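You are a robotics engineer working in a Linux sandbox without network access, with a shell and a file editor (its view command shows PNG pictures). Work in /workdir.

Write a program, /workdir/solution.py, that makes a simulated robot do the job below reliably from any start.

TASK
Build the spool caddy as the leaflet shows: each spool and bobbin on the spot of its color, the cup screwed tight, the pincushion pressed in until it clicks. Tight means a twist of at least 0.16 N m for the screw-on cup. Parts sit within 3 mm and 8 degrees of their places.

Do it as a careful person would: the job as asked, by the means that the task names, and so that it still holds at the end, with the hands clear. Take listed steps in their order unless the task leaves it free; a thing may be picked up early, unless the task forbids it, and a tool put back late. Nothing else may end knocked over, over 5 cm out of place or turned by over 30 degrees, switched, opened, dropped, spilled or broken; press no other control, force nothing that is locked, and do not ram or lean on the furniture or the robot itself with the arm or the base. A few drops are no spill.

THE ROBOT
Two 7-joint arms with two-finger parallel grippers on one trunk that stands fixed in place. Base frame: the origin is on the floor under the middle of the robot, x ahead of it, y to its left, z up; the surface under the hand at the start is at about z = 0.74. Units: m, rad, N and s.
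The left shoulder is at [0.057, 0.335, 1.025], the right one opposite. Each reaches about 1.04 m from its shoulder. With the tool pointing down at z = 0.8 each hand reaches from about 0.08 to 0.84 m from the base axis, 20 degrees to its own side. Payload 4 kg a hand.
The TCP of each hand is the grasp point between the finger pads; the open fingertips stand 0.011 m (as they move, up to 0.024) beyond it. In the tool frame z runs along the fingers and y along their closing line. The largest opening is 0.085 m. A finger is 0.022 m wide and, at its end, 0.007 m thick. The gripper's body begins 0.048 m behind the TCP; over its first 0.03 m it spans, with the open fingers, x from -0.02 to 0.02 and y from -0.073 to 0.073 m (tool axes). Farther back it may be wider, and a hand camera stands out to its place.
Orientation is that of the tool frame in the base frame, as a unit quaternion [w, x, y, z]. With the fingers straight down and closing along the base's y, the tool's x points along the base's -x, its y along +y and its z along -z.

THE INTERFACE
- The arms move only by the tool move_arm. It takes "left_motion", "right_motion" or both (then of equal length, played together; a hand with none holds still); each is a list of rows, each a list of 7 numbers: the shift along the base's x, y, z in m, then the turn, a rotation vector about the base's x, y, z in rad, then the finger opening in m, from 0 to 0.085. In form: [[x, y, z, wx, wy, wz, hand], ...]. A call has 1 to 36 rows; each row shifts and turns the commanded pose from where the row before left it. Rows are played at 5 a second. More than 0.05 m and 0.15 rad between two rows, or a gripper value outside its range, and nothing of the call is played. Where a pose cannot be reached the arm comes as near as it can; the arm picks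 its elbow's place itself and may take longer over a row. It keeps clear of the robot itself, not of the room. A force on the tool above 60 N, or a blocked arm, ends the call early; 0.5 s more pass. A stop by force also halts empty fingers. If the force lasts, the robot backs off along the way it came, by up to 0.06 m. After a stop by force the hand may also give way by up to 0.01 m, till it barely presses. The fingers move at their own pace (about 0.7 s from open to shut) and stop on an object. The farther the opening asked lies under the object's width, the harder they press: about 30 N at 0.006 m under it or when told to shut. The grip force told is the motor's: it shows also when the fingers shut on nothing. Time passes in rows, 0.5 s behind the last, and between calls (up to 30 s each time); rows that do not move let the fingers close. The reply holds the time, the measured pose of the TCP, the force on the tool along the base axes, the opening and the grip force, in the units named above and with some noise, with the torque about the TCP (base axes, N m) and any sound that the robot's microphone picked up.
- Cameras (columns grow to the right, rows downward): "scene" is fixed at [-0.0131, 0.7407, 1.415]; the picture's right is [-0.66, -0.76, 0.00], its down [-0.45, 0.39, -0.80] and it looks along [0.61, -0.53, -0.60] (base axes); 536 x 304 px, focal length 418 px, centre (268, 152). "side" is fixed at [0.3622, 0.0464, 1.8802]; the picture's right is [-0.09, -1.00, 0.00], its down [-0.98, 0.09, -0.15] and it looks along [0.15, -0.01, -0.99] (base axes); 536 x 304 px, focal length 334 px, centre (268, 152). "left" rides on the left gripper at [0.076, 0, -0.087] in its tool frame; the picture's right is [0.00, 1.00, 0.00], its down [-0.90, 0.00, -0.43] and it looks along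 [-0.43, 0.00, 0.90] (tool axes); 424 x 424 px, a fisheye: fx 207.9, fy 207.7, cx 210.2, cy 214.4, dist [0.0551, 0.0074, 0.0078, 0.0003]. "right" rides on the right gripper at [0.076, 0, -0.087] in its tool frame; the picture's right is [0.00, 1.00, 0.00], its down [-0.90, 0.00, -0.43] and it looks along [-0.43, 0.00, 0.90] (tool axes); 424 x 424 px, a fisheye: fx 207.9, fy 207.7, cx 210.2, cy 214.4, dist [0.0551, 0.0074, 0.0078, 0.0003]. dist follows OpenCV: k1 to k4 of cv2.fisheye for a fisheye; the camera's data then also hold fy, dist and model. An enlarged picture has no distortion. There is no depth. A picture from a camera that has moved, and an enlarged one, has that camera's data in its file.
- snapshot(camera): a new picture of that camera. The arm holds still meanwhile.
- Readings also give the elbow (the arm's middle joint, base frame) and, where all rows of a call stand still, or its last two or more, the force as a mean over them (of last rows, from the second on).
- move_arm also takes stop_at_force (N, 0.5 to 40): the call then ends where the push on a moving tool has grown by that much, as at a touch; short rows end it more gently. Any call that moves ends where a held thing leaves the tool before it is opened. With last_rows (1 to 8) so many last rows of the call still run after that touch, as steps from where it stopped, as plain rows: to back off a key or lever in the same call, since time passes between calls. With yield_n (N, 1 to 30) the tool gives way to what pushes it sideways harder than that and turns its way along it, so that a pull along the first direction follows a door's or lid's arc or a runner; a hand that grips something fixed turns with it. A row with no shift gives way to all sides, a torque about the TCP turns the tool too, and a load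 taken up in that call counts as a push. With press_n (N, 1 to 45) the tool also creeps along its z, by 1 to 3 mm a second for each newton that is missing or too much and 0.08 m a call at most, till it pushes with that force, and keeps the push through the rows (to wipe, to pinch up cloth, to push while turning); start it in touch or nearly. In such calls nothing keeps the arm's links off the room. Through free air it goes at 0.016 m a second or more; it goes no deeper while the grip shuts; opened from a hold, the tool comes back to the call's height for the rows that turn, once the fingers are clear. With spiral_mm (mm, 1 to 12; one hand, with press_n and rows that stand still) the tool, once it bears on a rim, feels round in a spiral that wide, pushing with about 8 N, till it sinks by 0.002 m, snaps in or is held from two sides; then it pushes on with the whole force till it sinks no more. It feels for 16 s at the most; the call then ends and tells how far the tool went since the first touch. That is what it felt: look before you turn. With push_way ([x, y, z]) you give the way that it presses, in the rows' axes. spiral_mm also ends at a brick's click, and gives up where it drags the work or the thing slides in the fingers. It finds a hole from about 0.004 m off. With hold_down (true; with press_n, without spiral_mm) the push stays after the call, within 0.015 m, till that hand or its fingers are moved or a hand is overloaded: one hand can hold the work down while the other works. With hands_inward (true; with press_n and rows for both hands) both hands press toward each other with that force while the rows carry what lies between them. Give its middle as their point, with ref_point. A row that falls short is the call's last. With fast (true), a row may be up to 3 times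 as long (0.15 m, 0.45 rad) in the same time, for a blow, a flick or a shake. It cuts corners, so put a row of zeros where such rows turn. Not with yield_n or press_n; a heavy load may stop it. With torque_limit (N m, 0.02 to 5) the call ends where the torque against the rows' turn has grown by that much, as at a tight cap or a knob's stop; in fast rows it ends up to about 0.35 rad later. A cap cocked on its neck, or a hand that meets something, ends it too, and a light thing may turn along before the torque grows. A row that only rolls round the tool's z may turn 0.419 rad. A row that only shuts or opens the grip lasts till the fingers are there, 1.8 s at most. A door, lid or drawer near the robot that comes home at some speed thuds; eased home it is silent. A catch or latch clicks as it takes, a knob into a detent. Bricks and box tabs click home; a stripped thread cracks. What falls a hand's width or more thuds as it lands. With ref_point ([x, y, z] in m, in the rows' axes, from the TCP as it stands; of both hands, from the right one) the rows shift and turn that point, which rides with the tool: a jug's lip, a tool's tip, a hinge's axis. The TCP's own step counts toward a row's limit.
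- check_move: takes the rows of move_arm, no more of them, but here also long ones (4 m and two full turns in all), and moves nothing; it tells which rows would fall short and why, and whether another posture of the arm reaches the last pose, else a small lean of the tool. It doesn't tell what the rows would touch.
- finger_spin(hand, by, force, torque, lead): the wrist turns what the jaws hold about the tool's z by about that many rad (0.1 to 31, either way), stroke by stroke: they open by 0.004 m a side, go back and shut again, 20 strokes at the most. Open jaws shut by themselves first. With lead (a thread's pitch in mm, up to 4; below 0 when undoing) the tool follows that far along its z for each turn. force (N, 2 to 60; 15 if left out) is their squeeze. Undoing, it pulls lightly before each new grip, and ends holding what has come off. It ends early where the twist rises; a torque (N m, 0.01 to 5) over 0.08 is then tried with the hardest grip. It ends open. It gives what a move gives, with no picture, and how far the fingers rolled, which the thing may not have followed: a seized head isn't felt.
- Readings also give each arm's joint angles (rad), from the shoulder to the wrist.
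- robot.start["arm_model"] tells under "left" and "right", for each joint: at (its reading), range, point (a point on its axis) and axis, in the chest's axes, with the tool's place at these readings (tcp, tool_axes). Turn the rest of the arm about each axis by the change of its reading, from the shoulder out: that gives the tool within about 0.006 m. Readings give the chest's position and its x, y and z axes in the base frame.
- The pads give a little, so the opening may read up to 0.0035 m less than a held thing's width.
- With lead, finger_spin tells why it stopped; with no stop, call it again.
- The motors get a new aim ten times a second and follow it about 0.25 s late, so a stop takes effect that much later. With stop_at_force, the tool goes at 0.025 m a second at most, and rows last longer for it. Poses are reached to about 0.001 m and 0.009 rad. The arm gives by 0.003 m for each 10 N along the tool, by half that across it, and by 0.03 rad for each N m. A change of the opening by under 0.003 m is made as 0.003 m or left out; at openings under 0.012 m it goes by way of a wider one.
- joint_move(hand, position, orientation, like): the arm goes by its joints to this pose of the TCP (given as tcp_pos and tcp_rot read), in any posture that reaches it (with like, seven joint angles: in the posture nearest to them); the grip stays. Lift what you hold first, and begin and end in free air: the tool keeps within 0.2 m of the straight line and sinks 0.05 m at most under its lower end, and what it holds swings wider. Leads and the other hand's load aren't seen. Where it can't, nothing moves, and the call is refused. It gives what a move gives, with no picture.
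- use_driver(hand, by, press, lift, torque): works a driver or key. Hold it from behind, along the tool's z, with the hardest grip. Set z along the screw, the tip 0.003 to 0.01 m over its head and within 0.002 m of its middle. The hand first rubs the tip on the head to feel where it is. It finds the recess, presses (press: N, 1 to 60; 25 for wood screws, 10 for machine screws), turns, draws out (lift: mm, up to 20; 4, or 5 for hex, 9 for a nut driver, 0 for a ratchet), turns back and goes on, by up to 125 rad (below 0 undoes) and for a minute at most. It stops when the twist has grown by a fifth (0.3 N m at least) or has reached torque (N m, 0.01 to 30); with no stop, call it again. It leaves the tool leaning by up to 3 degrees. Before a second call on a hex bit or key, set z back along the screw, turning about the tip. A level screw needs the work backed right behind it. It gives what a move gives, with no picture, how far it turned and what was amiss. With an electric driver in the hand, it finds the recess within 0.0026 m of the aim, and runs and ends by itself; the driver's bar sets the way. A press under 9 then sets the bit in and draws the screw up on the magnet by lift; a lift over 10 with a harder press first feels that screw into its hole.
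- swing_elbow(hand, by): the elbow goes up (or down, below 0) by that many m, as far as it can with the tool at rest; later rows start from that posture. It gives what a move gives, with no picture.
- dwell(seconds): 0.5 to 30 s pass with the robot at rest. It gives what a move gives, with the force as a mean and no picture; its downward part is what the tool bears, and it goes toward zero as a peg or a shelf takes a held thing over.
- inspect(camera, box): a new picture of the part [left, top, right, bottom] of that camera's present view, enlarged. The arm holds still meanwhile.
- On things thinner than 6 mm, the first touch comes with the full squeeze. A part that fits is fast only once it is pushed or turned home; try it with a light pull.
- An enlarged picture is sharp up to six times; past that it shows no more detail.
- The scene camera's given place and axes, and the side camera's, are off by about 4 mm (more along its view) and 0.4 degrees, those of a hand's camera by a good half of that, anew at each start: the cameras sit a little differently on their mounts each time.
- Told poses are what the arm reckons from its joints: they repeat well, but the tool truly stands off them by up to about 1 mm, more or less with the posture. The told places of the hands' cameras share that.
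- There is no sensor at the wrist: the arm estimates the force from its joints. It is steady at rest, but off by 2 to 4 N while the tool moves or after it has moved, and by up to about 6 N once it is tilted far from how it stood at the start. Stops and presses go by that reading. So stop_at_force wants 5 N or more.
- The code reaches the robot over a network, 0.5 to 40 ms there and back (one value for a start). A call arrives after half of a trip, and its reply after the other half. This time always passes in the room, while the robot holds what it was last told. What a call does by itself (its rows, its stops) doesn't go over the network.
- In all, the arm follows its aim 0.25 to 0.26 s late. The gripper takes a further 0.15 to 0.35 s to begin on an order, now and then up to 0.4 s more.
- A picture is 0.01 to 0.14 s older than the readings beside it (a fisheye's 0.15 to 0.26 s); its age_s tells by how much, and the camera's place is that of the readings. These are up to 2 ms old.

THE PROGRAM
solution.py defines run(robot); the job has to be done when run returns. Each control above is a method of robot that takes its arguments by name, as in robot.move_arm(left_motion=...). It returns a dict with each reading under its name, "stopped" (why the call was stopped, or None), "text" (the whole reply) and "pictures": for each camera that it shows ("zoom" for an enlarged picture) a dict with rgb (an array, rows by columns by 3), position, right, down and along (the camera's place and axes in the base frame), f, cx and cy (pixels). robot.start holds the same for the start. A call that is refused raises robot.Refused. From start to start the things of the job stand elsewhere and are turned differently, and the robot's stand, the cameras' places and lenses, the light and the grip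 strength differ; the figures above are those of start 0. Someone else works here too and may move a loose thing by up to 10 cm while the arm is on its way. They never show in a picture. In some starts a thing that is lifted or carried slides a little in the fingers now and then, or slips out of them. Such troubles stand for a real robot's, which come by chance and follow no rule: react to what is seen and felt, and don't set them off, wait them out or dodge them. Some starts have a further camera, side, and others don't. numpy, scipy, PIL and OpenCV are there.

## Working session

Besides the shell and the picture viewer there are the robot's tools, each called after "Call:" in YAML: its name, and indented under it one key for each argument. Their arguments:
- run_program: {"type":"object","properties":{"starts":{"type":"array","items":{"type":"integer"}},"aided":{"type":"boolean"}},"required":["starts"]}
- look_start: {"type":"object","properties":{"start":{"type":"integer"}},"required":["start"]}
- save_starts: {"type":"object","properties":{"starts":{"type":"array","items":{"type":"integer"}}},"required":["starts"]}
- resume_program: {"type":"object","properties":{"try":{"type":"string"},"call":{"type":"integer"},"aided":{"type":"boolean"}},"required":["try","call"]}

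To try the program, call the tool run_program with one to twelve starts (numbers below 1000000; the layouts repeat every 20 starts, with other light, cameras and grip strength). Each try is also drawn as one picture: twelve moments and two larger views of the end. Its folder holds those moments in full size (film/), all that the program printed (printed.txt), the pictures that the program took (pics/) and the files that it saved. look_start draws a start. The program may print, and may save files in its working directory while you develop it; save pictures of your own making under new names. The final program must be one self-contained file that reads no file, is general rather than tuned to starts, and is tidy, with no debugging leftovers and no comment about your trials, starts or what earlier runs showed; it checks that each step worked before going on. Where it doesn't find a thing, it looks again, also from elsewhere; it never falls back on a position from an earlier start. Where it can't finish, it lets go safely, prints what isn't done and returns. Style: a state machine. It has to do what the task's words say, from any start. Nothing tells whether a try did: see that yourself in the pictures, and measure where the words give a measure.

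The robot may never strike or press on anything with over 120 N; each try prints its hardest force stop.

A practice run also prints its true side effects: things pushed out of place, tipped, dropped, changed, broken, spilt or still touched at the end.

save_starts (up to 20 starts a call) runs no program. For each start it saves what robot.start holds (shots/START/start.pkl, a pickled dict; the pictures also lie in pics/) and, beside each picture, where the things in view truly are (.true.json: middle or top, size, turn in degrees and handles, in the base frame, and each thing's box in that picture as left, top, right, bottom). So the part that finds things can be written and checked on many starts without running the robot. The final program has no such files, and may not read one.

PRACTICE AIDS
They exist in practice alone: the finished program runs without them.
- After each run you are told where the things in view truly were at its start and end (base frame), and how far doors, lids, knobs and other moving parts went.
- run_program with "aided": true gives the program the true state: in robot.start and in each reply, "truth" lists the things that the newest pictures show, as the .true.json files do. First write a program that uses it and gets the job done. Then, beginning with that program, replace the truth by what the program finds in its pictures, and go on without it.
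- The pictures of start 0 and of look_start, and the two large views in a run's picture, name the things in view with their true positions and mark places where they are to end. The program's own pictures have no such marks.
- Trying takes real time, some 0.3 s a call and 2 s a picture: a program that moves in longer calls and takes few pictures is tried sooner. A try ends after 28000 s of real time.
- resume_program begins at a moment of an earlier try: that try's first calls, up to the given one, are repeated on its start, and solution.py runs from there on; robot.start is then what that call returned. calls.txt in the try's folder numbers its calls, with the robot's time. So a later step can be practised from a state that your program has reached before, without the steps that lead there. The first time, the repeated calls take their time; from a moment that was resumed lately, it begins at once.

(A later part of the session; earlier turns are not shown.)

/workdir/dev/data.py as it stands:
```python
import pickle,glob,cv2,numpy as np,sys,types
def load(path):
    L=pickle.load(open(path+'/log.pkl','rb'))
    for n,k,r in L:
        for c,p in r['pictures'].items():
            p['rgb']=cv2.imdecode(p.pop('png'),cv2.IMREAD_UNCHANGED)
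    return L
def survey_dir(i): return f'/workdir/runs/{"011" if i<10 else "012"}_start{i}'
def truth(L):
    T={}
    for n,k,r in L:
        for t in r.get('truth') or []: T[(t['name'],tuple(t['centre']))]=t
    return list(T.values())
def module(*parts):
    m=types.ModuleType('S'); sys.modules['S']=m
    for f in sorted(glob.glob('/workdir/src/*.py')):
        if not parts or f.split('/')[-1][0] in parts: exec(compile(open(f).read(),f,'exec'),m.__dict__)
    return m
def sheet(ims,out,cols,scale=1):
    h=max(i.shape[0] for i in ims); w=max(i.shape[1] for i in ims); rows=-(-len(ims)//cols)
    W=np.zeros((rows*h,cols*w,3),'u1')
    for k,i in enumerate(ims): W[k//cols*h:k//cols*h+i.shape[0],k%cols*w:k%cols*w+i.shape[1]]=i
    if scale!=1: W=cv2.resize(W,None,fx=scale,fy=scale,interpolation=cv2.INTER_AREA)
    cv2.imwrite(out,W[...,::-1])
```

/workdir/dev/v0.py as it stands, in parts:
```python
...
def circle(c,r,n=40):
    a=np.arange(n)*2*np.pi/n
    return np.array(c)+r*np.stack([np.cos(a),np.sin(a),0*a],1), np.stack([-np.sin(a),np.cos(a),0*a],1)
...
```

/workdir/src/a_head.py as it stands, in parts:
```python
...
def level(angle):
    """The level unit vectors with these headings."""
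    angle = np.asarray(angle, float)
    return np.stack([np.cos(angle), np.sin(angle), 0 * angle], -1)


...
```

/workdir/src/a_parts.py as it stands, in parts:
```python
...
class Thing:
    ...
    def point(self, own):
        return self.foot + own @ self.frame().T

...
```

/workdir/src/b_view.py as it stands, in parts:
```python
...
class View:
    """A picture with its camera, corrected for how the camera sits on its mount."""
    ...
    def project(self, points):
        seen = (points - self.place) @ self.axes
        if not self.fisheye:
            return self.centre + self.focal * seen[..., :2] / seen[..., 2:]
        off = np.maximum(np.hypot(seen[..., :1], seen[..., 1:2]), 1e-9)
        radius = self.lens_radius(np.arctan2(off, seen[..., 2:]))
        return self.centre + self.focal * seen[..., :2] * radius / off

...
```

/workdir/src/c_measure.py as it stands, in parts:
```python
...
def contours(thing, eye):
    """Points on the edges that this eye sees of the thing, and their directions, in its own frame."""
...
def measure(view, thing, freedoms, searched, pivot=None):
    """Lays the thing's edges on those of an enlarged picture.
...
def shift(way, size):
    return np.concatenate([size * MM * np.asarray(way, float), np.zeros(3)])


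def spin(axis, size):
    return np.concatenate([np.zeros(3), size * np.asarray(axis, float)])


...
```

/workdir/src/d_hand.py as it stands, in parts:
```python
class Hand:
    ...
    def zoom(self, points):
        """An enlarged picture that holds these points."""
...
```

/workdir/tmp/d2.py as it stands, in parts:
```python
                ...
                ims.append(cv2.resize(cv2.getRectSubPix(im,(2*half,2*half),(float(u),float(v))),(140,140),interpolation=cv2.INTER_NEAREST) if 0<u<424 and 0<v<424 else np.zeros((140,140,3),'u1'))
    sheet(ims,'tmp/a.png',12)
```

```bash
cd /workdir && cat tmp/mont.py; python3 - <<'E'
import sys; sys.path.insert(0,'dev')
from data import *
import glob
fs=sorted(glob.glob('runs/007_start0/pics/*zoom.png'))
ims=[]
for f in fs[:24]:
    im=cv2.imread(f)[...,::-1].copy(); print(f[-12:],im.shape)
    im=cv2.resize(im,(300,300)); cv2.putText(im,f[-12:-9],(5,20),0,0.7,(255,255,0),2); ims.append(im)
sheet(ims,'tmp/a.png',6)
E
cat runs/007_start0/log.txt | cut -c1-220 | head -150
```

```text
import sys,glob
from PIL import Image, ImageDraw
def mont(fs,out,cols=3,scale=1.0):
    ims=[Image.open(f).convert('RGB') for f in fs]
    if scale!=1: ims=[im.resize((int(im.width*scale),int(im.height*scale)),Image.LANCZOS) for im in ims]
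    w=max(i.width for i in ims);h=max(i.height for i in ims)
    rows=(len(ims)+cols-1)//cols
    W=Image.new('RGB',(w*cols,h*rows))
    d=ImageDraw.Draw(W)
    for i,im in enumerate(ims):
        W.paste(im,((i%cols)*w,(i//cols)*h)); d.text(((i%cols)*w+2,(i//cols)*h+2),fs[i].split('/')[-1],fill=(255,255,0))
    W.save(out)
if __name__=='__main__':
    mont(sys.argv[4:],sys.argv[1],int(sys.argv[2]),float(sys.argv[3]))
006_zoom.png (424, 424, 3)
011_zoom.png (424, 424, 3)
013_zoom.png (424, 424, 3)
015_zoom.png (424, 424, 3)
019_zoom.png (424, 424, 3)
029_zoom.png (424, 424, 3)
031_zoom.png (424, 424, 3)
035_zoom.png (424, 424, 3)
043_zoom.png (424, 424, 3)
047_zoom.png (424, 424, 3)
050_zoom.png (424, 424, 3)
053_zoom.png (424, 424, 3)
062_zoom.png (424, 424, 3)
066_zoom.png (424, 424, 3)
067_zoom.png (424, 424, 3)
069_zoom.png (424, 424, 3)
073_zoom.png (424, 424, 3)
079_zoom.png (424, 424, 3)
090_zoom.png (424, 424, 3)
097_zoom.png (424, 424, 3)
098_zoom.png (424, 424, 3)
100_zoom.png (424, 424, 3)
103_zoom.png (424, 424, 3)
106_zoom.png (424, 424, 3)
[0.024262311439898217, 0.02365122438558219, 0.018822119987389453, 0.010601160077195138]
 left t=2.5 p [0.6057, 0.2368, 0.8808] F [-0.3, 1.1, 1.2] T [-0.38, -0.2, 0.07] op 0.0204 g 0.2 q [-0.077, 0.777, -0.459, 1.33, 0.351, 1.121, 1.445]  {"left joints allow a turn about the tool's z of": [1.92, -5.411]}
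 left t=3.9 p [0.6052, 0.2371, 0.8164] F [-0.6, 2.3, 0.1] T [-0.46, -0.18, 0.01] op 0.0204 g 0.0 q [-0.066, 0.857, -0.428, 1.401, 0.389, 0.97, 1.417]  {"left joints allow a turn about the tool's z of": [2.094, -5.411]}
shut left t=5.6 p [0.6052, 0.2371, 0.8163] F [-0.6, 2.4, 0.1] T [-0.47, -0.18, 0.0] op 0.0061 g 28.1 q [-0.066, 0.857, -0.428, 1.401, 0.389, 0.97, 1.417]  {"left joints allow a turn about the tool's z of": [2.094, -5.411
lift left t=6.9 p [0.6047, 0.2377, 0.8502] F [1.0, 0.8, -0.5] T [-0.08, 0.04, 0.06] op 0.0061 g 28.1 q [-0.075, 0.81, -0.447, 1.374, 0.37, 1.044, 1.433]  {"left joints allow a turn about the tool's z of": [2.094, -5.411]
 left t=7.9 p [0.6051, 0.2375, 0.8904] F [-0.2, 1.8, 0.3] T [-0.19, -0.16, 0.13] op 0.0061 g 28.1 q [-0.082, 0.763, -0.464, 1.325, 0.346, 1.134, 1.454]  {"left joints allow a turn about the tool's z of": [1.92, -5.411]}
 left t=10.4 p [0.5839, 0.0985, 0.8902] F [0.0, 1.8, 0.0] T [-0.11, -0.18, 0.11] op 0.0061 g 28.1 q [0.061, 0.878, -0.747, 1.232, 0.583, 1.246, 2.342]  {"left joints allow a turn about the tool's z of": [0.873, -6.283]}
 left t=11.7 p [0.584, 0.0982, 0.8362] F [0.5, 1.1, 0.7] T [-0.12, 0.01, 0.23] op 0.0061 g 28.6 q [0.066, 0.939, -0.714, 1.293, 0.621, 1.131, 2.307]  {"left joints allow a turn about the tool's z of": [0.873, -6.283]}
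insert left t=13.8 p [0.584, 0.0982, 0.8181] F [-0.2, 2.0, 1.9] T [-0.42, -0.17, 0.2] op 0.0054 g 28.1 q [0.072, 0.963, -0.7, 1.309, 0.635, 1.094, 2.297] stopped in row 7 (left hand): the force on the tool changed by as 
truth [('spool pin', [0.605, 0.382, 0.778], [0.006, 0.006, 0.064], -90.0, 0), ('spool pin', [0.605, 0.346, 0.778], [0.006, 0.006, 0.064], -90.0, 0), ('spool pin', [0.605, 0.31, 0.778], [0.006, 0.006, 0.064], -90.0, 0), (
press left t=15.8 p [0.5874, 0.0984, 0.8056] F [0.0, 4.4, 15.6] T [-0.11, 0.09, 0.3] op 0.0054 g 28.2 q [0.075, 0.979, -0.688, 1.318, 0.651, 1.065, 2.286]  {"left joints allow a turn about the tool's z of": [1.047, -6.28
truth [('caddy base', [0.653, 0.1, 0.815], [0.18, 0.18, 0.149], -90.0, 0), ('spool pin', [0.605, 0.382, 0.778], [0.006, 0.006, 0.064], -90.0, 0), ('spool pin', [0.605, 0.346, 0.778], [0.006, 0.006, 0.064], -90.0, 0), ('s
 left t=18.1 p [0.5873, 0.0986, 0.8056] F [0.0, 1.8, 0.1] T [-0.13, 0.08, 0.34] op 0.0201 g 0.0 q [0.077, 0.979, -0.686, 1.318, 0.651, 1.065, 2.286]  {"left joints allow a turn about the tool's z of": [0.873, -6.283]}
 left t=19.3 p [0.5809, 0.0989, 0.8804] F [0.9, 0.6, -0.3] T [-0.01, 0.06, 0.18] op 0.0201 g 0.0 q [0.061, 0.88, -0.737, 1.258, 0.586, 1.216, 2.328]  {"left joints allow a turn about the tool's z of": [0.873, -6.283]}
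truth [('spool pin', [0.605, 0.382, 0.778], [0.006, 0.006, 0.064], -90.0, 0), ('spool pin', [0.605, 0.346, 0.778], [0.006, 0.006, 0.064], -90.0, 0), ('spool pin', [0.605, 0.31, 0.778], [0.006, 0.006, 0.064], -90.0, 0), (
 left t=21.4 p [0.5972, 0.2489, 0.9101] F [0.0, 1.5, -0.4] T [-0.06, -0.06, 0.18] op 0.0201 g 0.1 q [-0.248, 0.801, -0.775, 1.33, 0.564, 1.234, 2.585]  {"left joints allow a turn about the tool's z of": [0.698, -6.283]}
 left t=25.1 p [0.6662, 0.3275, 0.8508] F [-0.3, 2.4, 0.3] T [-0.34, 0.06, 0.03] op 0.05 g 0.1 q [-0.169, 0.909, -0.367, 1.127, 0.307, 1.157, 1.384]  {"left joints allow a turn about the tool's z of": [1.92, -5.061]}
 left t=26.4 p [0.6661, 0.3277, 0.7741] F [1.3, 2.1, 0.3] T [-0.32, 0.11, 0.21] op 0.05 g 0.1 q [-0.162, 1.007, -0.342, 1.187, 0.335, 1.004, 1.363]  {"left joints allow a turn about the tool's z of": [2.094, -5.236]}
shut left t=28.3 p [0.666, 0.3278, 0.7742] F [1.1, 2.2, 0.2] T [-0.33, 0.12, 0.21] op 0.0309 g 29.5 q [-0.162, 1.007, -0.342, 1.189, 0.335, 1.004, 1.363]  {"left joints allow a turn about the tool's z of": [2.094, -5.236
lift left t=29.8 p [0.6661, 0.3278, 0.9103] F [0.8, 1.1, 0.0] T [-0.13, 0.06, -0.07] op 0.0309 g 29.4 q [-0.168, 0.85, -0.379, 1.047, 0.286, 1.293, 1.405]  {"left joints allow a turn about the tool's z of": [1.92, -5.061
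 left t=32.8 p [0.5807, 0.0984, 0.9095] F [1.3, 1.9, 0.1] T [-0.28, -0.09, 0.19] op 0.0309 g 29.2 q [0.07, 0.848, -0.733, 1.208, 0.545, 1.286, 2.363]  {"left joints allow a turn about the tool's z of": [0.873, -6.283]}
 left t=34.2 p [0.581, 0.098, 0.8548] F [-0.3, 1.2, -0.4] T [-0.27, -0.06, 0.2] op 0.0309 g 29.6 q [0.075, 0.908, -0.702, 1.279, 0.583, 1.164, 2.328]  {"left joints allow a turn about the tool's z of": [0.873, -6.283]}
insert left t=35.6 p [0.5818, 0.0988, 0.846] F [-0.2, 1.8, 1.0] T [-0.21, -0.08, 0.06] op 0.0309 g 29.5 q [0.075, 0.92, -0.696, 1.288, 0.59, 1.147, 2.325] stopped in row 4 (left hand): the force on the tool changed by as
truth [('spool pin', [0.603, 0.382, 0.778], [0.006, 0.006, 0.064], -90.0, 0), ('quilting spool', [0.582, 0.099, 0.834], [0.031, 0.031, 0.044], -61.0, 0), ('spool pin', [0.604, 0.346, 0.778], [0.006, 0.006, 0.064], -89.0,
 left t=37.2 p [0.581, 0.098, 0.846] F [-0.3, 2.4, -0.4] T [-0.24, -0.04, 0.09] op 0.0503 g 0.0 q [0.075, 0.918, -0.696, 1.29, 0.59, 1.145, 2.321]  {"left joints allow a turn about the tool's z of": [0.873, -6.283]}
 left t=39.1 p [0.5837, 0.099, 0.9492] F [1.2, 1.2, 0.7] T [-0.21, 0.02, -0.05] op 0.0503 g 0.0 q [0.079, 0.817, -0.742, 1.127, 0.52, 1.382, 2.393]  {"left joints allow a turn about the tool's z of": [0.873, -6.109]}
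truth [('spool pin', [0.603, 0.382, 0.778], [0.006, 0.006, 0.064], -90.0, 0), ('quilting spool', [0.428, 0.143, 0.756], [0.031, 0.031, 0.044], -122.0, 90), ('spool pin', [0.604, 0.346, 0.778], [0.006, 0.006, 0.064], -89.
 left t=41.0 p [0.6193, -0.0398, 0.9287] F [1.2, 1.5, 0.3] T [-0.06, 0.1, -0.07] op 0.0551 g 0.0 q [0.466, 1.049, -0.476, 0.579, 0.41, 1.567, 1.447]  {"left joints allow a turn about the tool's z of": [1.745, -4.712]}
 left t=42.7 p [0.6518, -0.0436, 0.8794] F [0.2, 0.9, -0.1] T [-0.18, 0.0, 0.07] op 0.0551 g 0.0 q [0.482, 1.187, -0.457, 0.419, 0.422, 1.574, 1.51]  {"left joints allow a turn about the tool's z of": [1.571, -4.712]}
 left t=44.6 p [0.651, -0.0442, 0.8325] F [1.2, 0.9, 0.4] T [0.05, 0.11, 0.24] op 0.0551 g 0.0 q [0.464, 1.21, -0.452, 0.527, 0.424, 1.452, 1.484]  {"left joints allow a turn about the tool's z of": [1.571, -4.712]}
shut left t=46.5 p [0.651, -0.0443, 0.8328] F [1.6, 0.9, 2.9] T [0.04, 0.16, 0.24] op 0.0337 g 29.9 q [0.466, 1.21, -0.452, 0.525, 0.424, 1.454, 1.484]  {"left joints allow a turn about the tool's z of": [1.571, -4.712]}
lift left t=47.6 p [0.6286, -0.0301, 0.9287] F [0.7, 1.8, -0.9] T [-0.23, -0.13, 0.19] op 0.0337 g 29.9 q [0.454, 1.056, -0.463, 0.557, 0.398, 1.576, 1.48]  {"left joints allow a turn about the tool's z of": [1.571, -4.7
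 left t=48.9 p [0.599, 0.0297, 0.9886] F [-0.9, 3.0, 0.3] T [-0.43, -0.19, 0.17] op 0.0337 g 30.0 q [0.333, 0.852, -0.492, 0.81, 0.365, 1.545, 1.489]  {"left joints allow a turn about the tool's z of": [1.745, -4.887]}
 left t=50.0 p [0.6519, 0.0987, 0.9887] F [0.4, 1.5, 0.5] T [-0.31, -0.03, 0.19] op 0.0337 g 29.9 q [0.225, 0.909, -0.482, 0.684, 0.372, 1.604, 1.649]  {"left joints allow a turn about the tool's z of": [1.571, -5.061]}
 left t=51.2 p [0.6517, 0.0988, 0.985] F [0.8, 2.5, 0.5] T [-0.33, -0.08, 0.37] op 0.0337 g 29.7 q [0.225, 0.909, -0.482, 0.698, 0.374, 1.59, 1.646]  {"left joints allow a turn about the tool's z of": [1.571, -5.061]}
insert left t=57.6 p [0.6525, 0.0983, 0.8543] F [0.6, 1.4, 0.9] T [-0.48, 0.04, 0.35] op 0.0333 g 30.2 q [0.18, 0.997, -0.492, 0.967, 0.429, 1.264, 1.573] stopped in row 28 (left hand): the force on the tool changed by a
truth []
 left t=59.4 p [0.6514, 0.0991, 0.8543] F [1.7, 2.4, -0.1] T [-0.43, 0.08, 0.34] op 0.0551 g 0.0 q [0.178, 0.995, -0.492, 0.972, 0.429, 1.262, 1.573]  {"left joints allow a turn about the tool's z of": [1.745, -5.236]}
 left t=61.3 p [0.653, 0.101, 0.9495] F [-0.4, 1.7, 0.1] T [-0.33, -0.21, 0.01] op 0.0551 g 0.1 q [0.197, 0.925, -0.504, 0.796, 0.398, 1.492, 1.621]  {"left joints allow a turn about the tool's z of": [1.571, -5.061]}
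truth [('caddy base', [0.653, 0.1, 0.815], [0.18, 0.18, 0.149], -90.0, 0)]
 left t=64.0 p [0.5004, 0.3001, 0.999] F [1.1, 0.7, 0.0] T [-0.02, 0.09, -0.14] op 0.0551 g 0.1 q [-0.347, 0.424, -0.606, 1.559, 0.25, 1.237, 1.874]  {"left joints allow a turn about the tool's z of": [1.92, -6.109]}
 right t=67.0 p [0.6007, -0.1997, 0.9505] F [-2.1, -0.9, 2.2] T [0.17, -0.45, -0.1] op 0.0853 g 0.0 q [0.119, 0.674, -0.216, 1.218, 0.138, 1.265, 1.239]  {"right joints allow a turn about the tool's z of": [4.887, -2.269
 right t=69.7 p [0.7121, -0.2102, 0.8507] F [-2.1, -1.1, 2.3] T [0.26, -0.31, -0.14] op 0.036 g 0.0 q [0.204, 0.84, 0.079, 1.25, -0.127, 0.808, 0.218]  {"right joints allow a turn about the tool's z of": [3.84, -3.491]}
 right t=71.0 p [0.7122, -0.2105, 0.7792] F [-1.8, -0.2, 1.9] T [0.02, -0.33, -0.33] op 0.036 g 0.1 q [0.195, 0.939, 0.063, 1.297, -0.134, 0.663, 0.232]  {"right joints allow a turn about the tool's z of": [3.84, -3.491]
shut right t=72.9 p [0.7122, -0.2105, 0.7794] F [-1.8, -0.3, 2.3] T [0.0, -0.31, -0.3] op 0.0221 g 30.0 q [0.195, 0.939, 0.063, 1.297, -0.134, 0.663, 0.232]  {"right joints allow a turn about the tool's z of": [3.84, -3.
 right t=74.4 p [0.7123, -0.2109, 0.9401] F [-0.2, 0.1, 1.1] T [0.14, -0.13, -0.1] op 0.0221 g 29.5 q [0.202, 0.75, 0.08, 1.119, -0.105, 1.031, 0.194]  {"right joints allow a turn about the tool's z of": [3.665, -3.316]}
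 right t=76.6 p [0.6534, 0.0995, 0.9401] F [-0.2, 0.2, 0.5] T [-0.14, -0.13, -0.16] op 0.0221 g 29.6 q [0.651, 0.949, 0.066, 0.716, -0.047, 1.225, -0.01]  {"right joints allow a turn about the tool's z of": [3.316, -3.31
 right t=77.7 p [0.653, 0.0999, 0.9328] F [-1.8, -0.3, -0.9] T [0.0, -0.41, -0.12] op 0.0221 g 29.8 q [0.649, 0.951, 0.063, 0.733, -0.051, 1.204, -0.009]  {"right joints allow a turn about the tool's z of": [3.316, -3.31
insert right t=80.8 p [0.6532, 0.1001, 0.8864] F [1.4, -0.6, 1.4] T [0.31, 0.14, -0.31] op 0.0221 g 29.8 q [0.649, 0.977, 0.059, 0.831, -0.047, 1.079, -0.007] stopped in row 11 (right hand): the force on the tool changed
truth []
 right t=82.4 p [0.6533, 0.1001, 0.8864] F [0.8, -1.1, 1.0] T [0.42, 0.04, -0.32] op 0.0364 g 0.1 q [0.651, 0.984, 0.061, 0.813, -0.047, 1.098, -0.009]  {"right joints allow a turn about the tool's z of": [3.316, -3.316]
 right t=83.3 p [0.6531, 0.0988, 0.9503] F [-0.2, 0.6, 0.3] T [-0.16, 0.09, -0.15] op 0.0364 g 0.2 q [0.646, 0.949, 0.061, 0.681, -0.044, 1.265, -0.01]  {"right joints allow a turn about the tool's z of": [3.316, -3.316]
truth [('caddy base', [0.653, 0.1, 0.815], [0.18, 0.18, 0.149], -90.0, 0)]
 right t=85.7 p [0.5672, -0.2367, 0.9498] F [-1.6, -0.3, 1.7] T [-0.01, -0.41, -0.13] op 0.0704 g 0.1 q [0.236, 0.569, 0.101, 1.395, -0.065, 1.187, 0.18]  {"right joints allow a turn about the tool's z of": [4.014, -3.66
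 right t=88.0 p [0.5674, -0.2361, 0.7719] F [0.3, 0.7, 1.0] T [-0.18, -0.09, -0.16] op 0.0704 g 0.1 q [0.237, 0.815, 0.098, 1.587, -0.108, 0.756, 0.215]  {"right joints allow a turn about the tool's z of": [4.014, -3.665
shut right t=89.7 p [0.5673, -0.2364, 0.7725] F [0.0, 1.2, 0.3] T [-0.29, -0.15, -0.18] op 0.049 g 29.3 q [0.237, 0.815, 0.098, 1.587, -0.108, 0.756, 0.215]  {"right joints allow a turn about the tool's z of": [4.014, -3
 right t=90.6 p [0.5677, -0.2365, 0.8491] F [-0.1, 0.6, 0.5] T [-0.14, -0.16, -0.11] op 0.049 g 29.7 q [0.243, 0.691, 0.106, 1.529, -0.089, 0.935, 0.199]  {"right joints allow a turn about the tool's z of": [4.014, -3.66
truth []
 right t=92.6 p [0.5002, 0.0006, 0.8487] F [0.2, 0.3, 1.6] T [-0.16, -0.18, -0.24] op 0.0483 g 30.1 q [0.696, 0.759, 0.103, 1.393, -0.089, 1.004, -0.269]  {"right joints allow a turn about the tool's z of": [3.316, -4.01
 right t=93.9 p [0.5007, -0.0001, 0.7737] F [-0.4, 0.4, 1.2] T [-0.02, -0.19, 0.01] op 0.0483 g 29.6 q [0.686, 0.867, 0.087, 1.45, -0.099, 0.834, -0.257]  {"right joints allow a turn about the tool's z of": [3.491, -4.01
 right t=95.6 p [0.5008, -0.0001, 0.7731] F [-1.4, 0.3, 1.5] T [-0.09, -0.26, -0.01] op 0.0707 g 0.1 q [0.686, 0.869, 0.087, 1.45, -0.099, 0.833, -0.257]  {"right joints allow a turn about the tool's z of": [3.491, -4.01
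 right t=97.2 p [0.4998, 0.0, 0.95] F [0.8, -0.2, 2.0] T [0.0, 0.03, -0.12] op 0.0707 g 0.1 q [0.707, 0.646, 0.127, 1.255, -0.087, 1.251, -0.271]  {"right joints allow a turn about the tool's z of": [3.316, -4.014]}
 right t=99.8 p [0.501, -0.2489, 0.9495] F [-1.1, 0.7, 1.1] T [-0.17, -0.41, -0.21] op 0.0707 g 0.1 q [0.283, 0.426, 0.154, 1.642, -0.075, 1.089, 0.197]  {"right joints allow a turn about the tool's z of": [4.189, -4.014
 left t=103.5 p [0.4999, 0.0011, 0.9484] F [-1.0, 1.6, -0.8] T [-0.28, -0.29, 0.21] op 0.0704 g 0.1 q [0.524, 0.658, -0.218, 1.257, 0.143, 1.243, -0.141]  {"left joints allow a turn about the tool's z of": [3.665, -3.665
 left t=105.2 p [0.4993, 0.0014, 0.8189] F [0.2, 0.6, -0.2] T [0.08, 0.01, -0.02] op 0.0704 g 0.1 q [0.534, 0.806, -0.19, 1.428, 0.175, 0.925, -0.169]  {"left joints allow a turn about the tool's z of": [3.84, -3.665]}
truth []
 left t=106.4 p [0.4993, 0.0006, 0.7719] F [1.2, 1.5, 1.2] T [-0.19, 0.03, 0.24] op 0.0704 g 0.1 q [0.543, 0.88, -0.176, 1.454, 0.187, 0.826, -0.18]  {"left joints allow a turn about the tool's z of": [3.84, -3.665]}
shut left t=108.3 p [0.4994, 0.0008, 0.7721] F [1.2, 1.9, 1.1] T [-0.13, 0.02, 0.14] op 0.049 g 30.2 q [0.543, 0.878, -0.176, 1.456, 0.187, 0.826, -0.18]  {"left joints allow a turn about the tool's z of": [3.84, -3.665]
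 left t=110.6 p [0.4989, 0.0007, 0.9378] F [-0.2, 1.9, -0.8] T [-0.25, -0.32, -0.06] op 0.049 g 30.1 q [0.529, 0.667, -0.209, 1.276, 0.14, 1.216, -0.14]  {"left joints allow a turn about the tool's z of": [3.665, -3.665]
 left t=112.1 p [0.653, 0.1005, 0.9382] F [-0.5, 1.1, -0.9] T [-0.29, -0.21, 0.14] op 0.049 g 29.8 q [0.302, 0.894, -0.183, 0.822, 0.145, 1.436, 0.168]  {"left joints allow a turn about the tool's z of": [3.142, -3.491]}
 left t=113.2 p [0.6522, 0.0998, 0.9242] F [1.2, 2.1, -0.7] T [-0.42, 0.08, 0.23] op 0.049 g 30.1 q [0.302, 0.899, -0.182, 0.857, 0.147, 1.396, 0.161]  {"left joints allow a turn about the tool's z of": [3.142, -3.491]}
insert left t=114.7 p [0.6521, 0.1002, 0.9186] F [1.6, 1.9, 0.9] T [-0.22, -0.09, 0.28] op 0.049 g 30.4 q [0.302, 0.902, -0.182, 0.869, 0.147, 1.384, 0.161] stopped in row 4 (left hand): the force on the tool changed by 
truth []
spin left t=179.9 p [0.6531, 0.0993, 0.9181] F [-0.1, -0.3, -0.3] T [-0.08, -0.11, 0.23] op 0.0721 g 0.0 q [0.155, 0.969, -0.63, 0.859, 0.52, 1.438, 2.773]  {'fingers rolled': 15.359, 'strokes': 6}
truth [('caddy base', [0.653, 0.1, 0.815], [0.18, 0.18, 0.149], -90.0, 0)]
spin left t=242.0 p [0.6527, 0.1002, 0.9166] F [0.5, 1.2, 0.4] T [-0.04, -0.29, 0.1] op 0.0731 g 0.1 q [0.155, 0.965, -0.62, 0.866, 0.513, 1.431, 2.787]  {'fingers rolled': 12.566, 'strokes': 5}
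truth [('caddy base', [0.653, 0.1, 0.815], [0.18, 0.18, 0.149], -90.0, 0)]
spin left t=312.1 p [0.6533, 0.0997, 0.9151] F [0.2, 1.9, 1.0] T [-0.21, 0.03, 0.18] op 0.0724 g 0.0 q [0.222, 0.922, -0.4, 0.885, 0.326, 1.375, 1.754] the twist at the wrist rose to the torque asked for {'fingers rolled
truth [('caddy base', [0.653, 0.1, 0.815], [0.18, 0.18, 0.149], -90.0, 0)]
```

View /workdir/tmp/a.png

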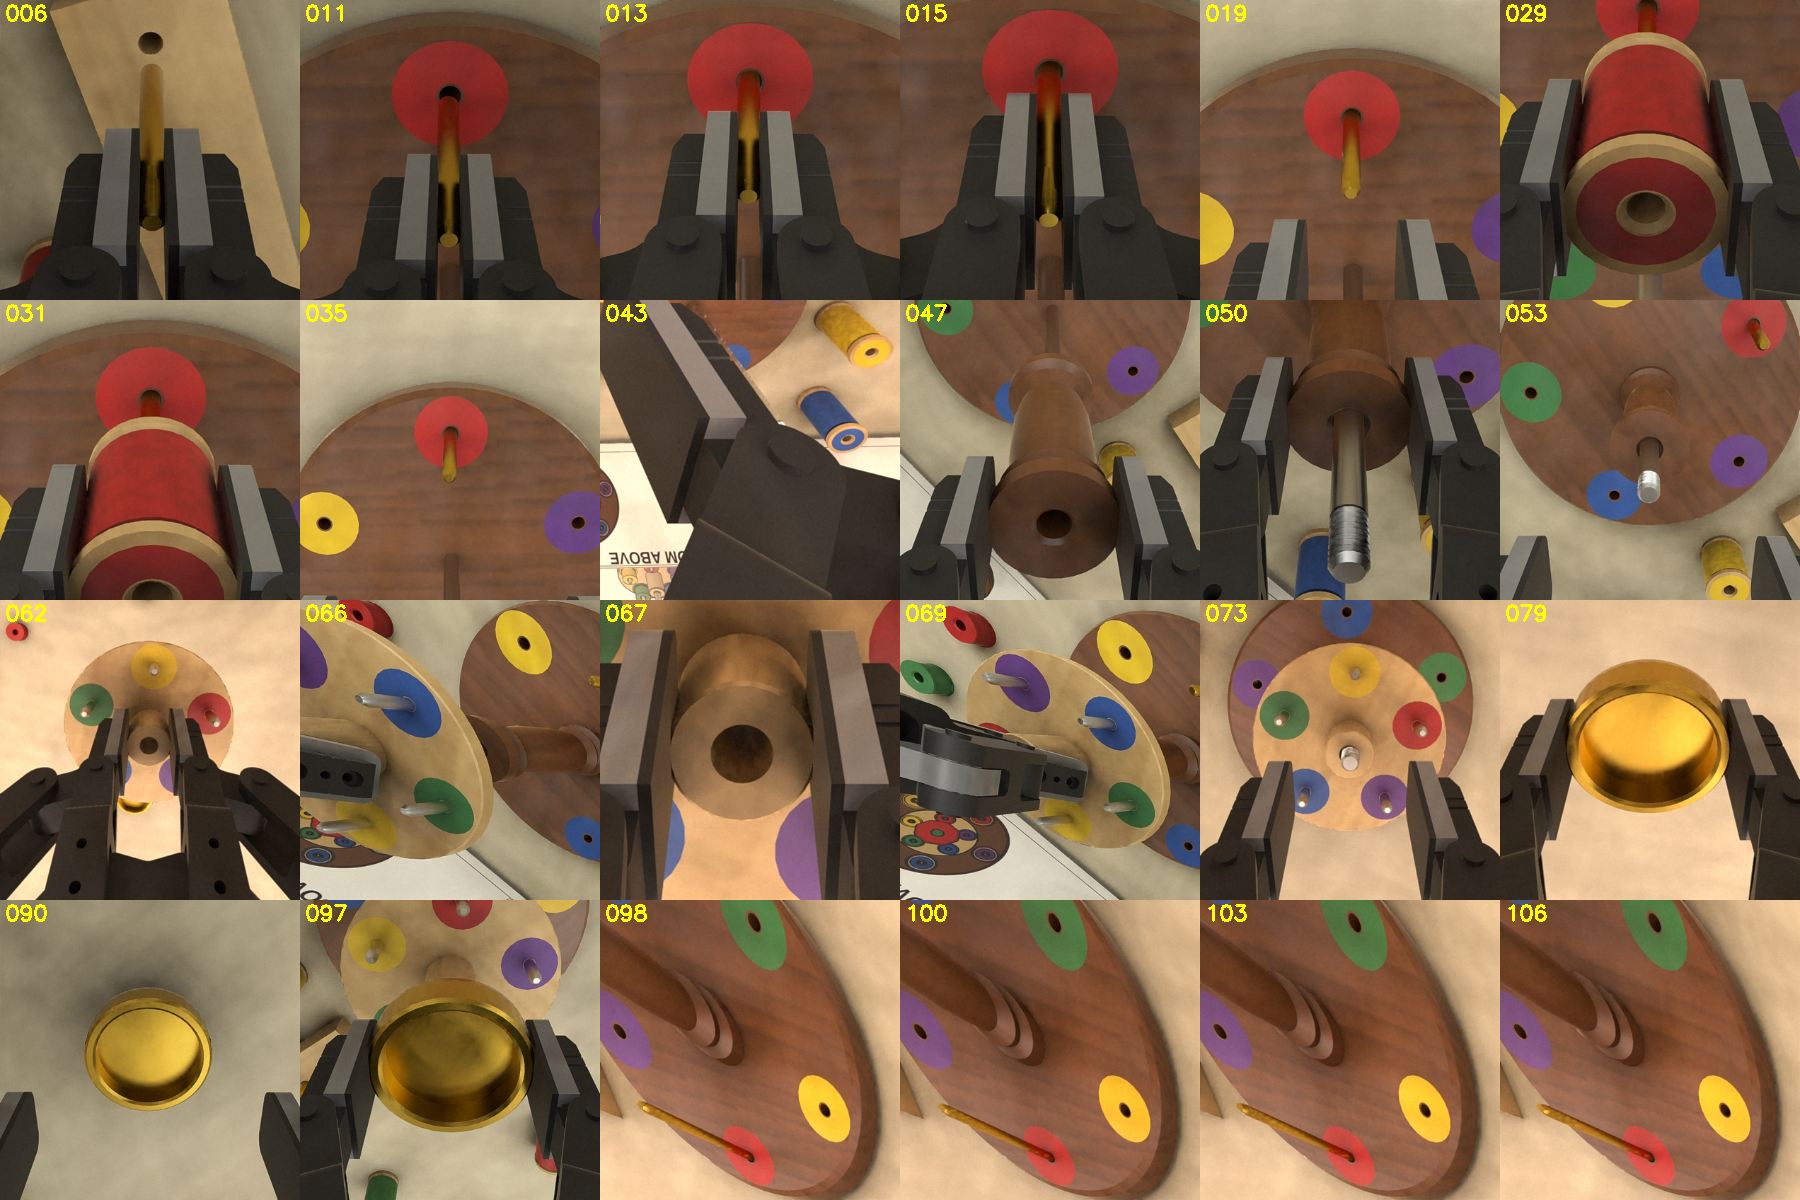

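```bash
cd /workdir && cat > tmp/m1.py <<'E'
import sys,time,pickle; sys.path.insert(0,'dev')
from data import *
S=module('a','b','c','d','e'); np.set_printoptions(precision=2,suppress=True,linewidth=200)
from scipy.spatial.transform import Rotation as Rot
L=pickle.load(open('runs/007_start0/log.pkl','rb'))
print(type(L),len(L)); 
for i,e in enumerate(L[:8]): print(i,type(e), e[0] if isinstance(e,tuple) else list(e)[:5], list(e[2])[:4] if isinstance(e,tuple) else '')
E
python3 tmp/m1.py; cat dev/x1.py | head -40; python3 -c "
import pickle;print(pickle.load(open('/workdir/tmp/M.pkl','rb')))"
```

```text
<class 'list'> 89
0 <class 'tuple'> start ['stopped', 'text', 'time', 'left_tcp_pos']
1 <class 'tuple'> move_arm ['stopped', 'text', 'time', 'left_tcp_pos']
2 <class 'tuple'> move_arm ['stopped', 'text', 'time', 'left_tcp_pos']
3 <class 'tuple'> move_arm ['stopped', 'text', 'time', 'left_tcp_pos']
4 <class 'tuple'> move_arm ['stopped', 'text', 'time', 'left_tcp_pos']
5 <class 'tuple'> inspect ['stopped', 'text', '4.51 times; it has an f, cx and cy of its own', 'truth']
6 <class 'tuple'> move_arm ['stopped', 'text', 'time', 'left_tcp_pos']
7 <class 'tuple'> move_arm ['stopped', 'text', 'time', 'left_tcp_pos']
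LOG=open('log.txt','w')
def say(*a): print(*a,file=LOG,flush=True)
def pose_R(cam,tilt=0):
    # cam: heading of the camera's side; tilt>0: fingers lean toward the camera's side
    return rv([0,0,cam+math.pi])@rv([0,tilt,0])@DOWN
class Y(X):
    def __init__(s,robot):
        super().__init__(robot); s.cmd={h:s.pose(h) for h in('left','right')}
        s.open={h:(0.0 if s.last[h+'_grip_force']>10 else min(0.085,s.last[h+'_opening'])) for h in s.cmd}
    def rep(s,h,r,tag=''):
        say(f"{tag} {h} t={r['time']} p {r[h+'_tcp_pos']} F {r[h+'_contact_force']} T {r[h+'_wrist_torque']} op {r[h+'_opening']} g {r[h+'_grip_force']} q {r[h+'_joint angles']} {r['stopped'] or ''}",{k:v for k,v in r.items() if not k.startswith(('left_','right_','chest')) and k not in('text','pictures','time','stopped','truth')})
    def sync(s,h): s.cmd[h]=s.pose(h)
    def go(s,h,p=None,R=None,op=None,step=0.04,hold=0,rstep=0.14,tag='',d=None,**k):
        p0,R0=s.cmd[h]
        p=p0 if p is None else np.array(p,float); R=R0 if R is None else R
        if d is not None: p=p+d
        if op is not None: s.open[h]=op
        w=Rot.from_matrix(R@R0.T).as_rotvec(); d=p-p0
        n=max(1,int(np.ceil(max(np.linalg.norm(d)/step,np.linalg.norm(w)/rstep))))
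        rows=[[*(d/n),*(w/n),s.open[h]]]*n+[[0,0,0,0,0,0,s.open[h]]]*hold
        rows=[[float(v) for v in r] for r in rows]
        s.cmd[h]=(p,R)
        while rows:
            r=s.call('move_arm',**{h+'_motion':rows[:36]},**k); rows=rows[36:]
            if r['stopped'] or 'press_n' in k: s.sync(h); break
        s.rep(h,r,tag); return r
    def look(s,h,P,half=45): return s.zoom_at(h,P,half)
    def truth(s,name):
        for n,k,r in s.log[::-1]:
            if r.get('truth'): say('truth',[(t['name'],t['centre'],t['size'],t['yaw'],t['tilt']) for t in r['truth'] if any(x in t['name'] for x in name)]); return
def tip(w): return -0.0325+math.sqrt(0.057**2-((w/2-0.0052))**2) 
{'left': array([-0.00116495,  0.0001709 , -0.00198695, -0.00250187,  0.00024554,
       -0.00191434]), 'right': array([-0.00051311, -0.00013339,  0.00058077, -0.00063889,  0.0023068 ,
       -0.00164522])}
```

```bash
cd /workdir && cat > tmp/m1.py <<'E'
import sys,time,pickle; sys.path.insert(0,'dev')
from data import *
S=module('a','b','c','d','e'); np.set_printoptions(precision=2,suppress=True,linewidth=200)
from scipy.spatial.transform import Rotation as Rot
L=pickle.load(open('runs/007_start0/log.pkl','rb')); M=pickle.load(open('tmp/M.pkl','rb'))
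Z=[]
for i,(n,k,r) in enumerate(L):
    if 'left_tcp_pos' in r: last=r
    if n=='inspect':
        h=k['camera']; q=last[h+'_tcp_rot']; Z.append((S.View(r['pictures']['zoom'],M[h]),np.array(last[h+'_tcp_pos']),Rot.from_quat([*q[1:],q[0]]).as_matrix()))
T=S.Thing; A=np.array; B=A([0.6529,0.0996,0.74]); sp=B+0.0688*S.level(3.15)+[0,0,0.022]
def draw(v,*things):
    im=cv2.resize(v.rgb,(600,600),interpolation=cv2.INTER_CUBIC)
    for t,c in zip(things,[(255,0,255),(0,255,0)]):
        for u in (v.project(t.point(S.contours(t,v.place)[0]))+0.5)*600/424-0.5: cv2.circle(im,tuple((u*16).astype(int)),16,c,-1,cv2.LINE_AA,4)
    return im
ims=[]
def held(i,kind,drop):
    v,p,R=Z[i]; t=T(kind,'red',p-[0,0,drop]); t0=time.time()
    m=S.measure(v,t,[S.shift(R[:,0],1.2),S.shift(R[:,2],1.2),S.shift(R[:,1],0.4),S.spin(R[:,1],0.015),S.spin(R[:,0],0.004)],2,pivot=p+R[:,2]*0.015)
    print(i,kind.name,'held q',round(m.quality,2),(m.thing.foot-t.foot)@R*1000,m.thing.axis@R,round(time.time()-t0,2)); ims.append(draw(v,t,m.thing))
def fixed(i,t,extra=[],pivot=None,fr=None):
    v,p,R=Z[i]
    m=S.measure(v,t,fr or [S.shift([1,0,0],2),S.shift([0,1,0],2)]+extra+[S.shift(S.UP,0.3)],2+len(extra),pivot)
    print(i,t.kind.name,'q',round(m.quality,2),(m.thing.foot-t.foot)*1000,m.thing.axis,m.thing.yaw); ims.append(draw(v,t,m.thing))
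held(0,S.PIN,0.070); held(1,S.PIN,0.070); fixed(1,T(S.BASE_SPOT,'',sp)); fixed(4,T(S.PIN,'',sp-[0,0,0.014]),pivot=sp-[0,0,0.007],fr=[S.spin([1,0,0],0.04),S.spin([0,1,0],0.04),S.shift([1,0,0],0.6),S.shift([0,1,0],0.6),S.shift(S.UP,0.4)])
held(5,S.SPOOL,0.034); held(9,S.COLUMN,0.0925); fixed(11,T(S.ROD,'',B)); fixed(11,T(S.BASE,'',B,3.15),[S.spin(S.UP,0.02)])
fixed(16,T(S.DECK,'',B+[0,0,0.107],-0.9),[S.spin(S.UP,0.1)]); held(17,S.CUP,0.0325); fixed(18,T(S.CUP,'',A([0.5,0,0.74]))); fixed(16,T(S.ROD,'',B))
sheet(ims,'tmp/a.png',4,0.8)
E
python3 tmp/m1.py
```

```text
0 pin held q 0.54 [-0.44  0.36  0.28] [ 0.01  0.   -1.  ] 0.05
1 pin held q 0.53 [-0.01  0.08  0.18] [ 0. -0. -1.] 0.04
1 spot q 0.79 [-0.16 -0.17 -0.14] [0. 0. 1.] 0.0
4 pin q 0.63 [-0.1   0.14  0.08] [ 0.06 -0.    1.  ] -3.160519411144863e-11
5 spool held q 0.92 [0.63 0.17 0.77] [ 0.01 -0.   -1.  ] 0.05
9 column held q 0.75 [-2.78 -0.41  1.64] [-0.  0. -1.] 0.04
11 rod q 0.89 [ 0.46  0.12 -0.01] [0. 0. 1.] 0.0
11 base q 0.96 [ 0.63  0.74 -0.48] [0. 0. 1.] -3.133629574118857
16 deck q 0.84 [ 0.13  0.07 -0.74] [0. 0. 1.] -0.7349316705218233
17 cup held q 0.79 [ 0.36 -0.11  1.57] [-0.01 -0.01 -1.  ] 0.03
18 cup q 0.78 [ 1.55  0.02 -0.16] [0. 0. 1.] 0.0
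16 rod q 0.73 [ 1.43  0.25 -0.02] [0. 0. 1.] 0.0
```

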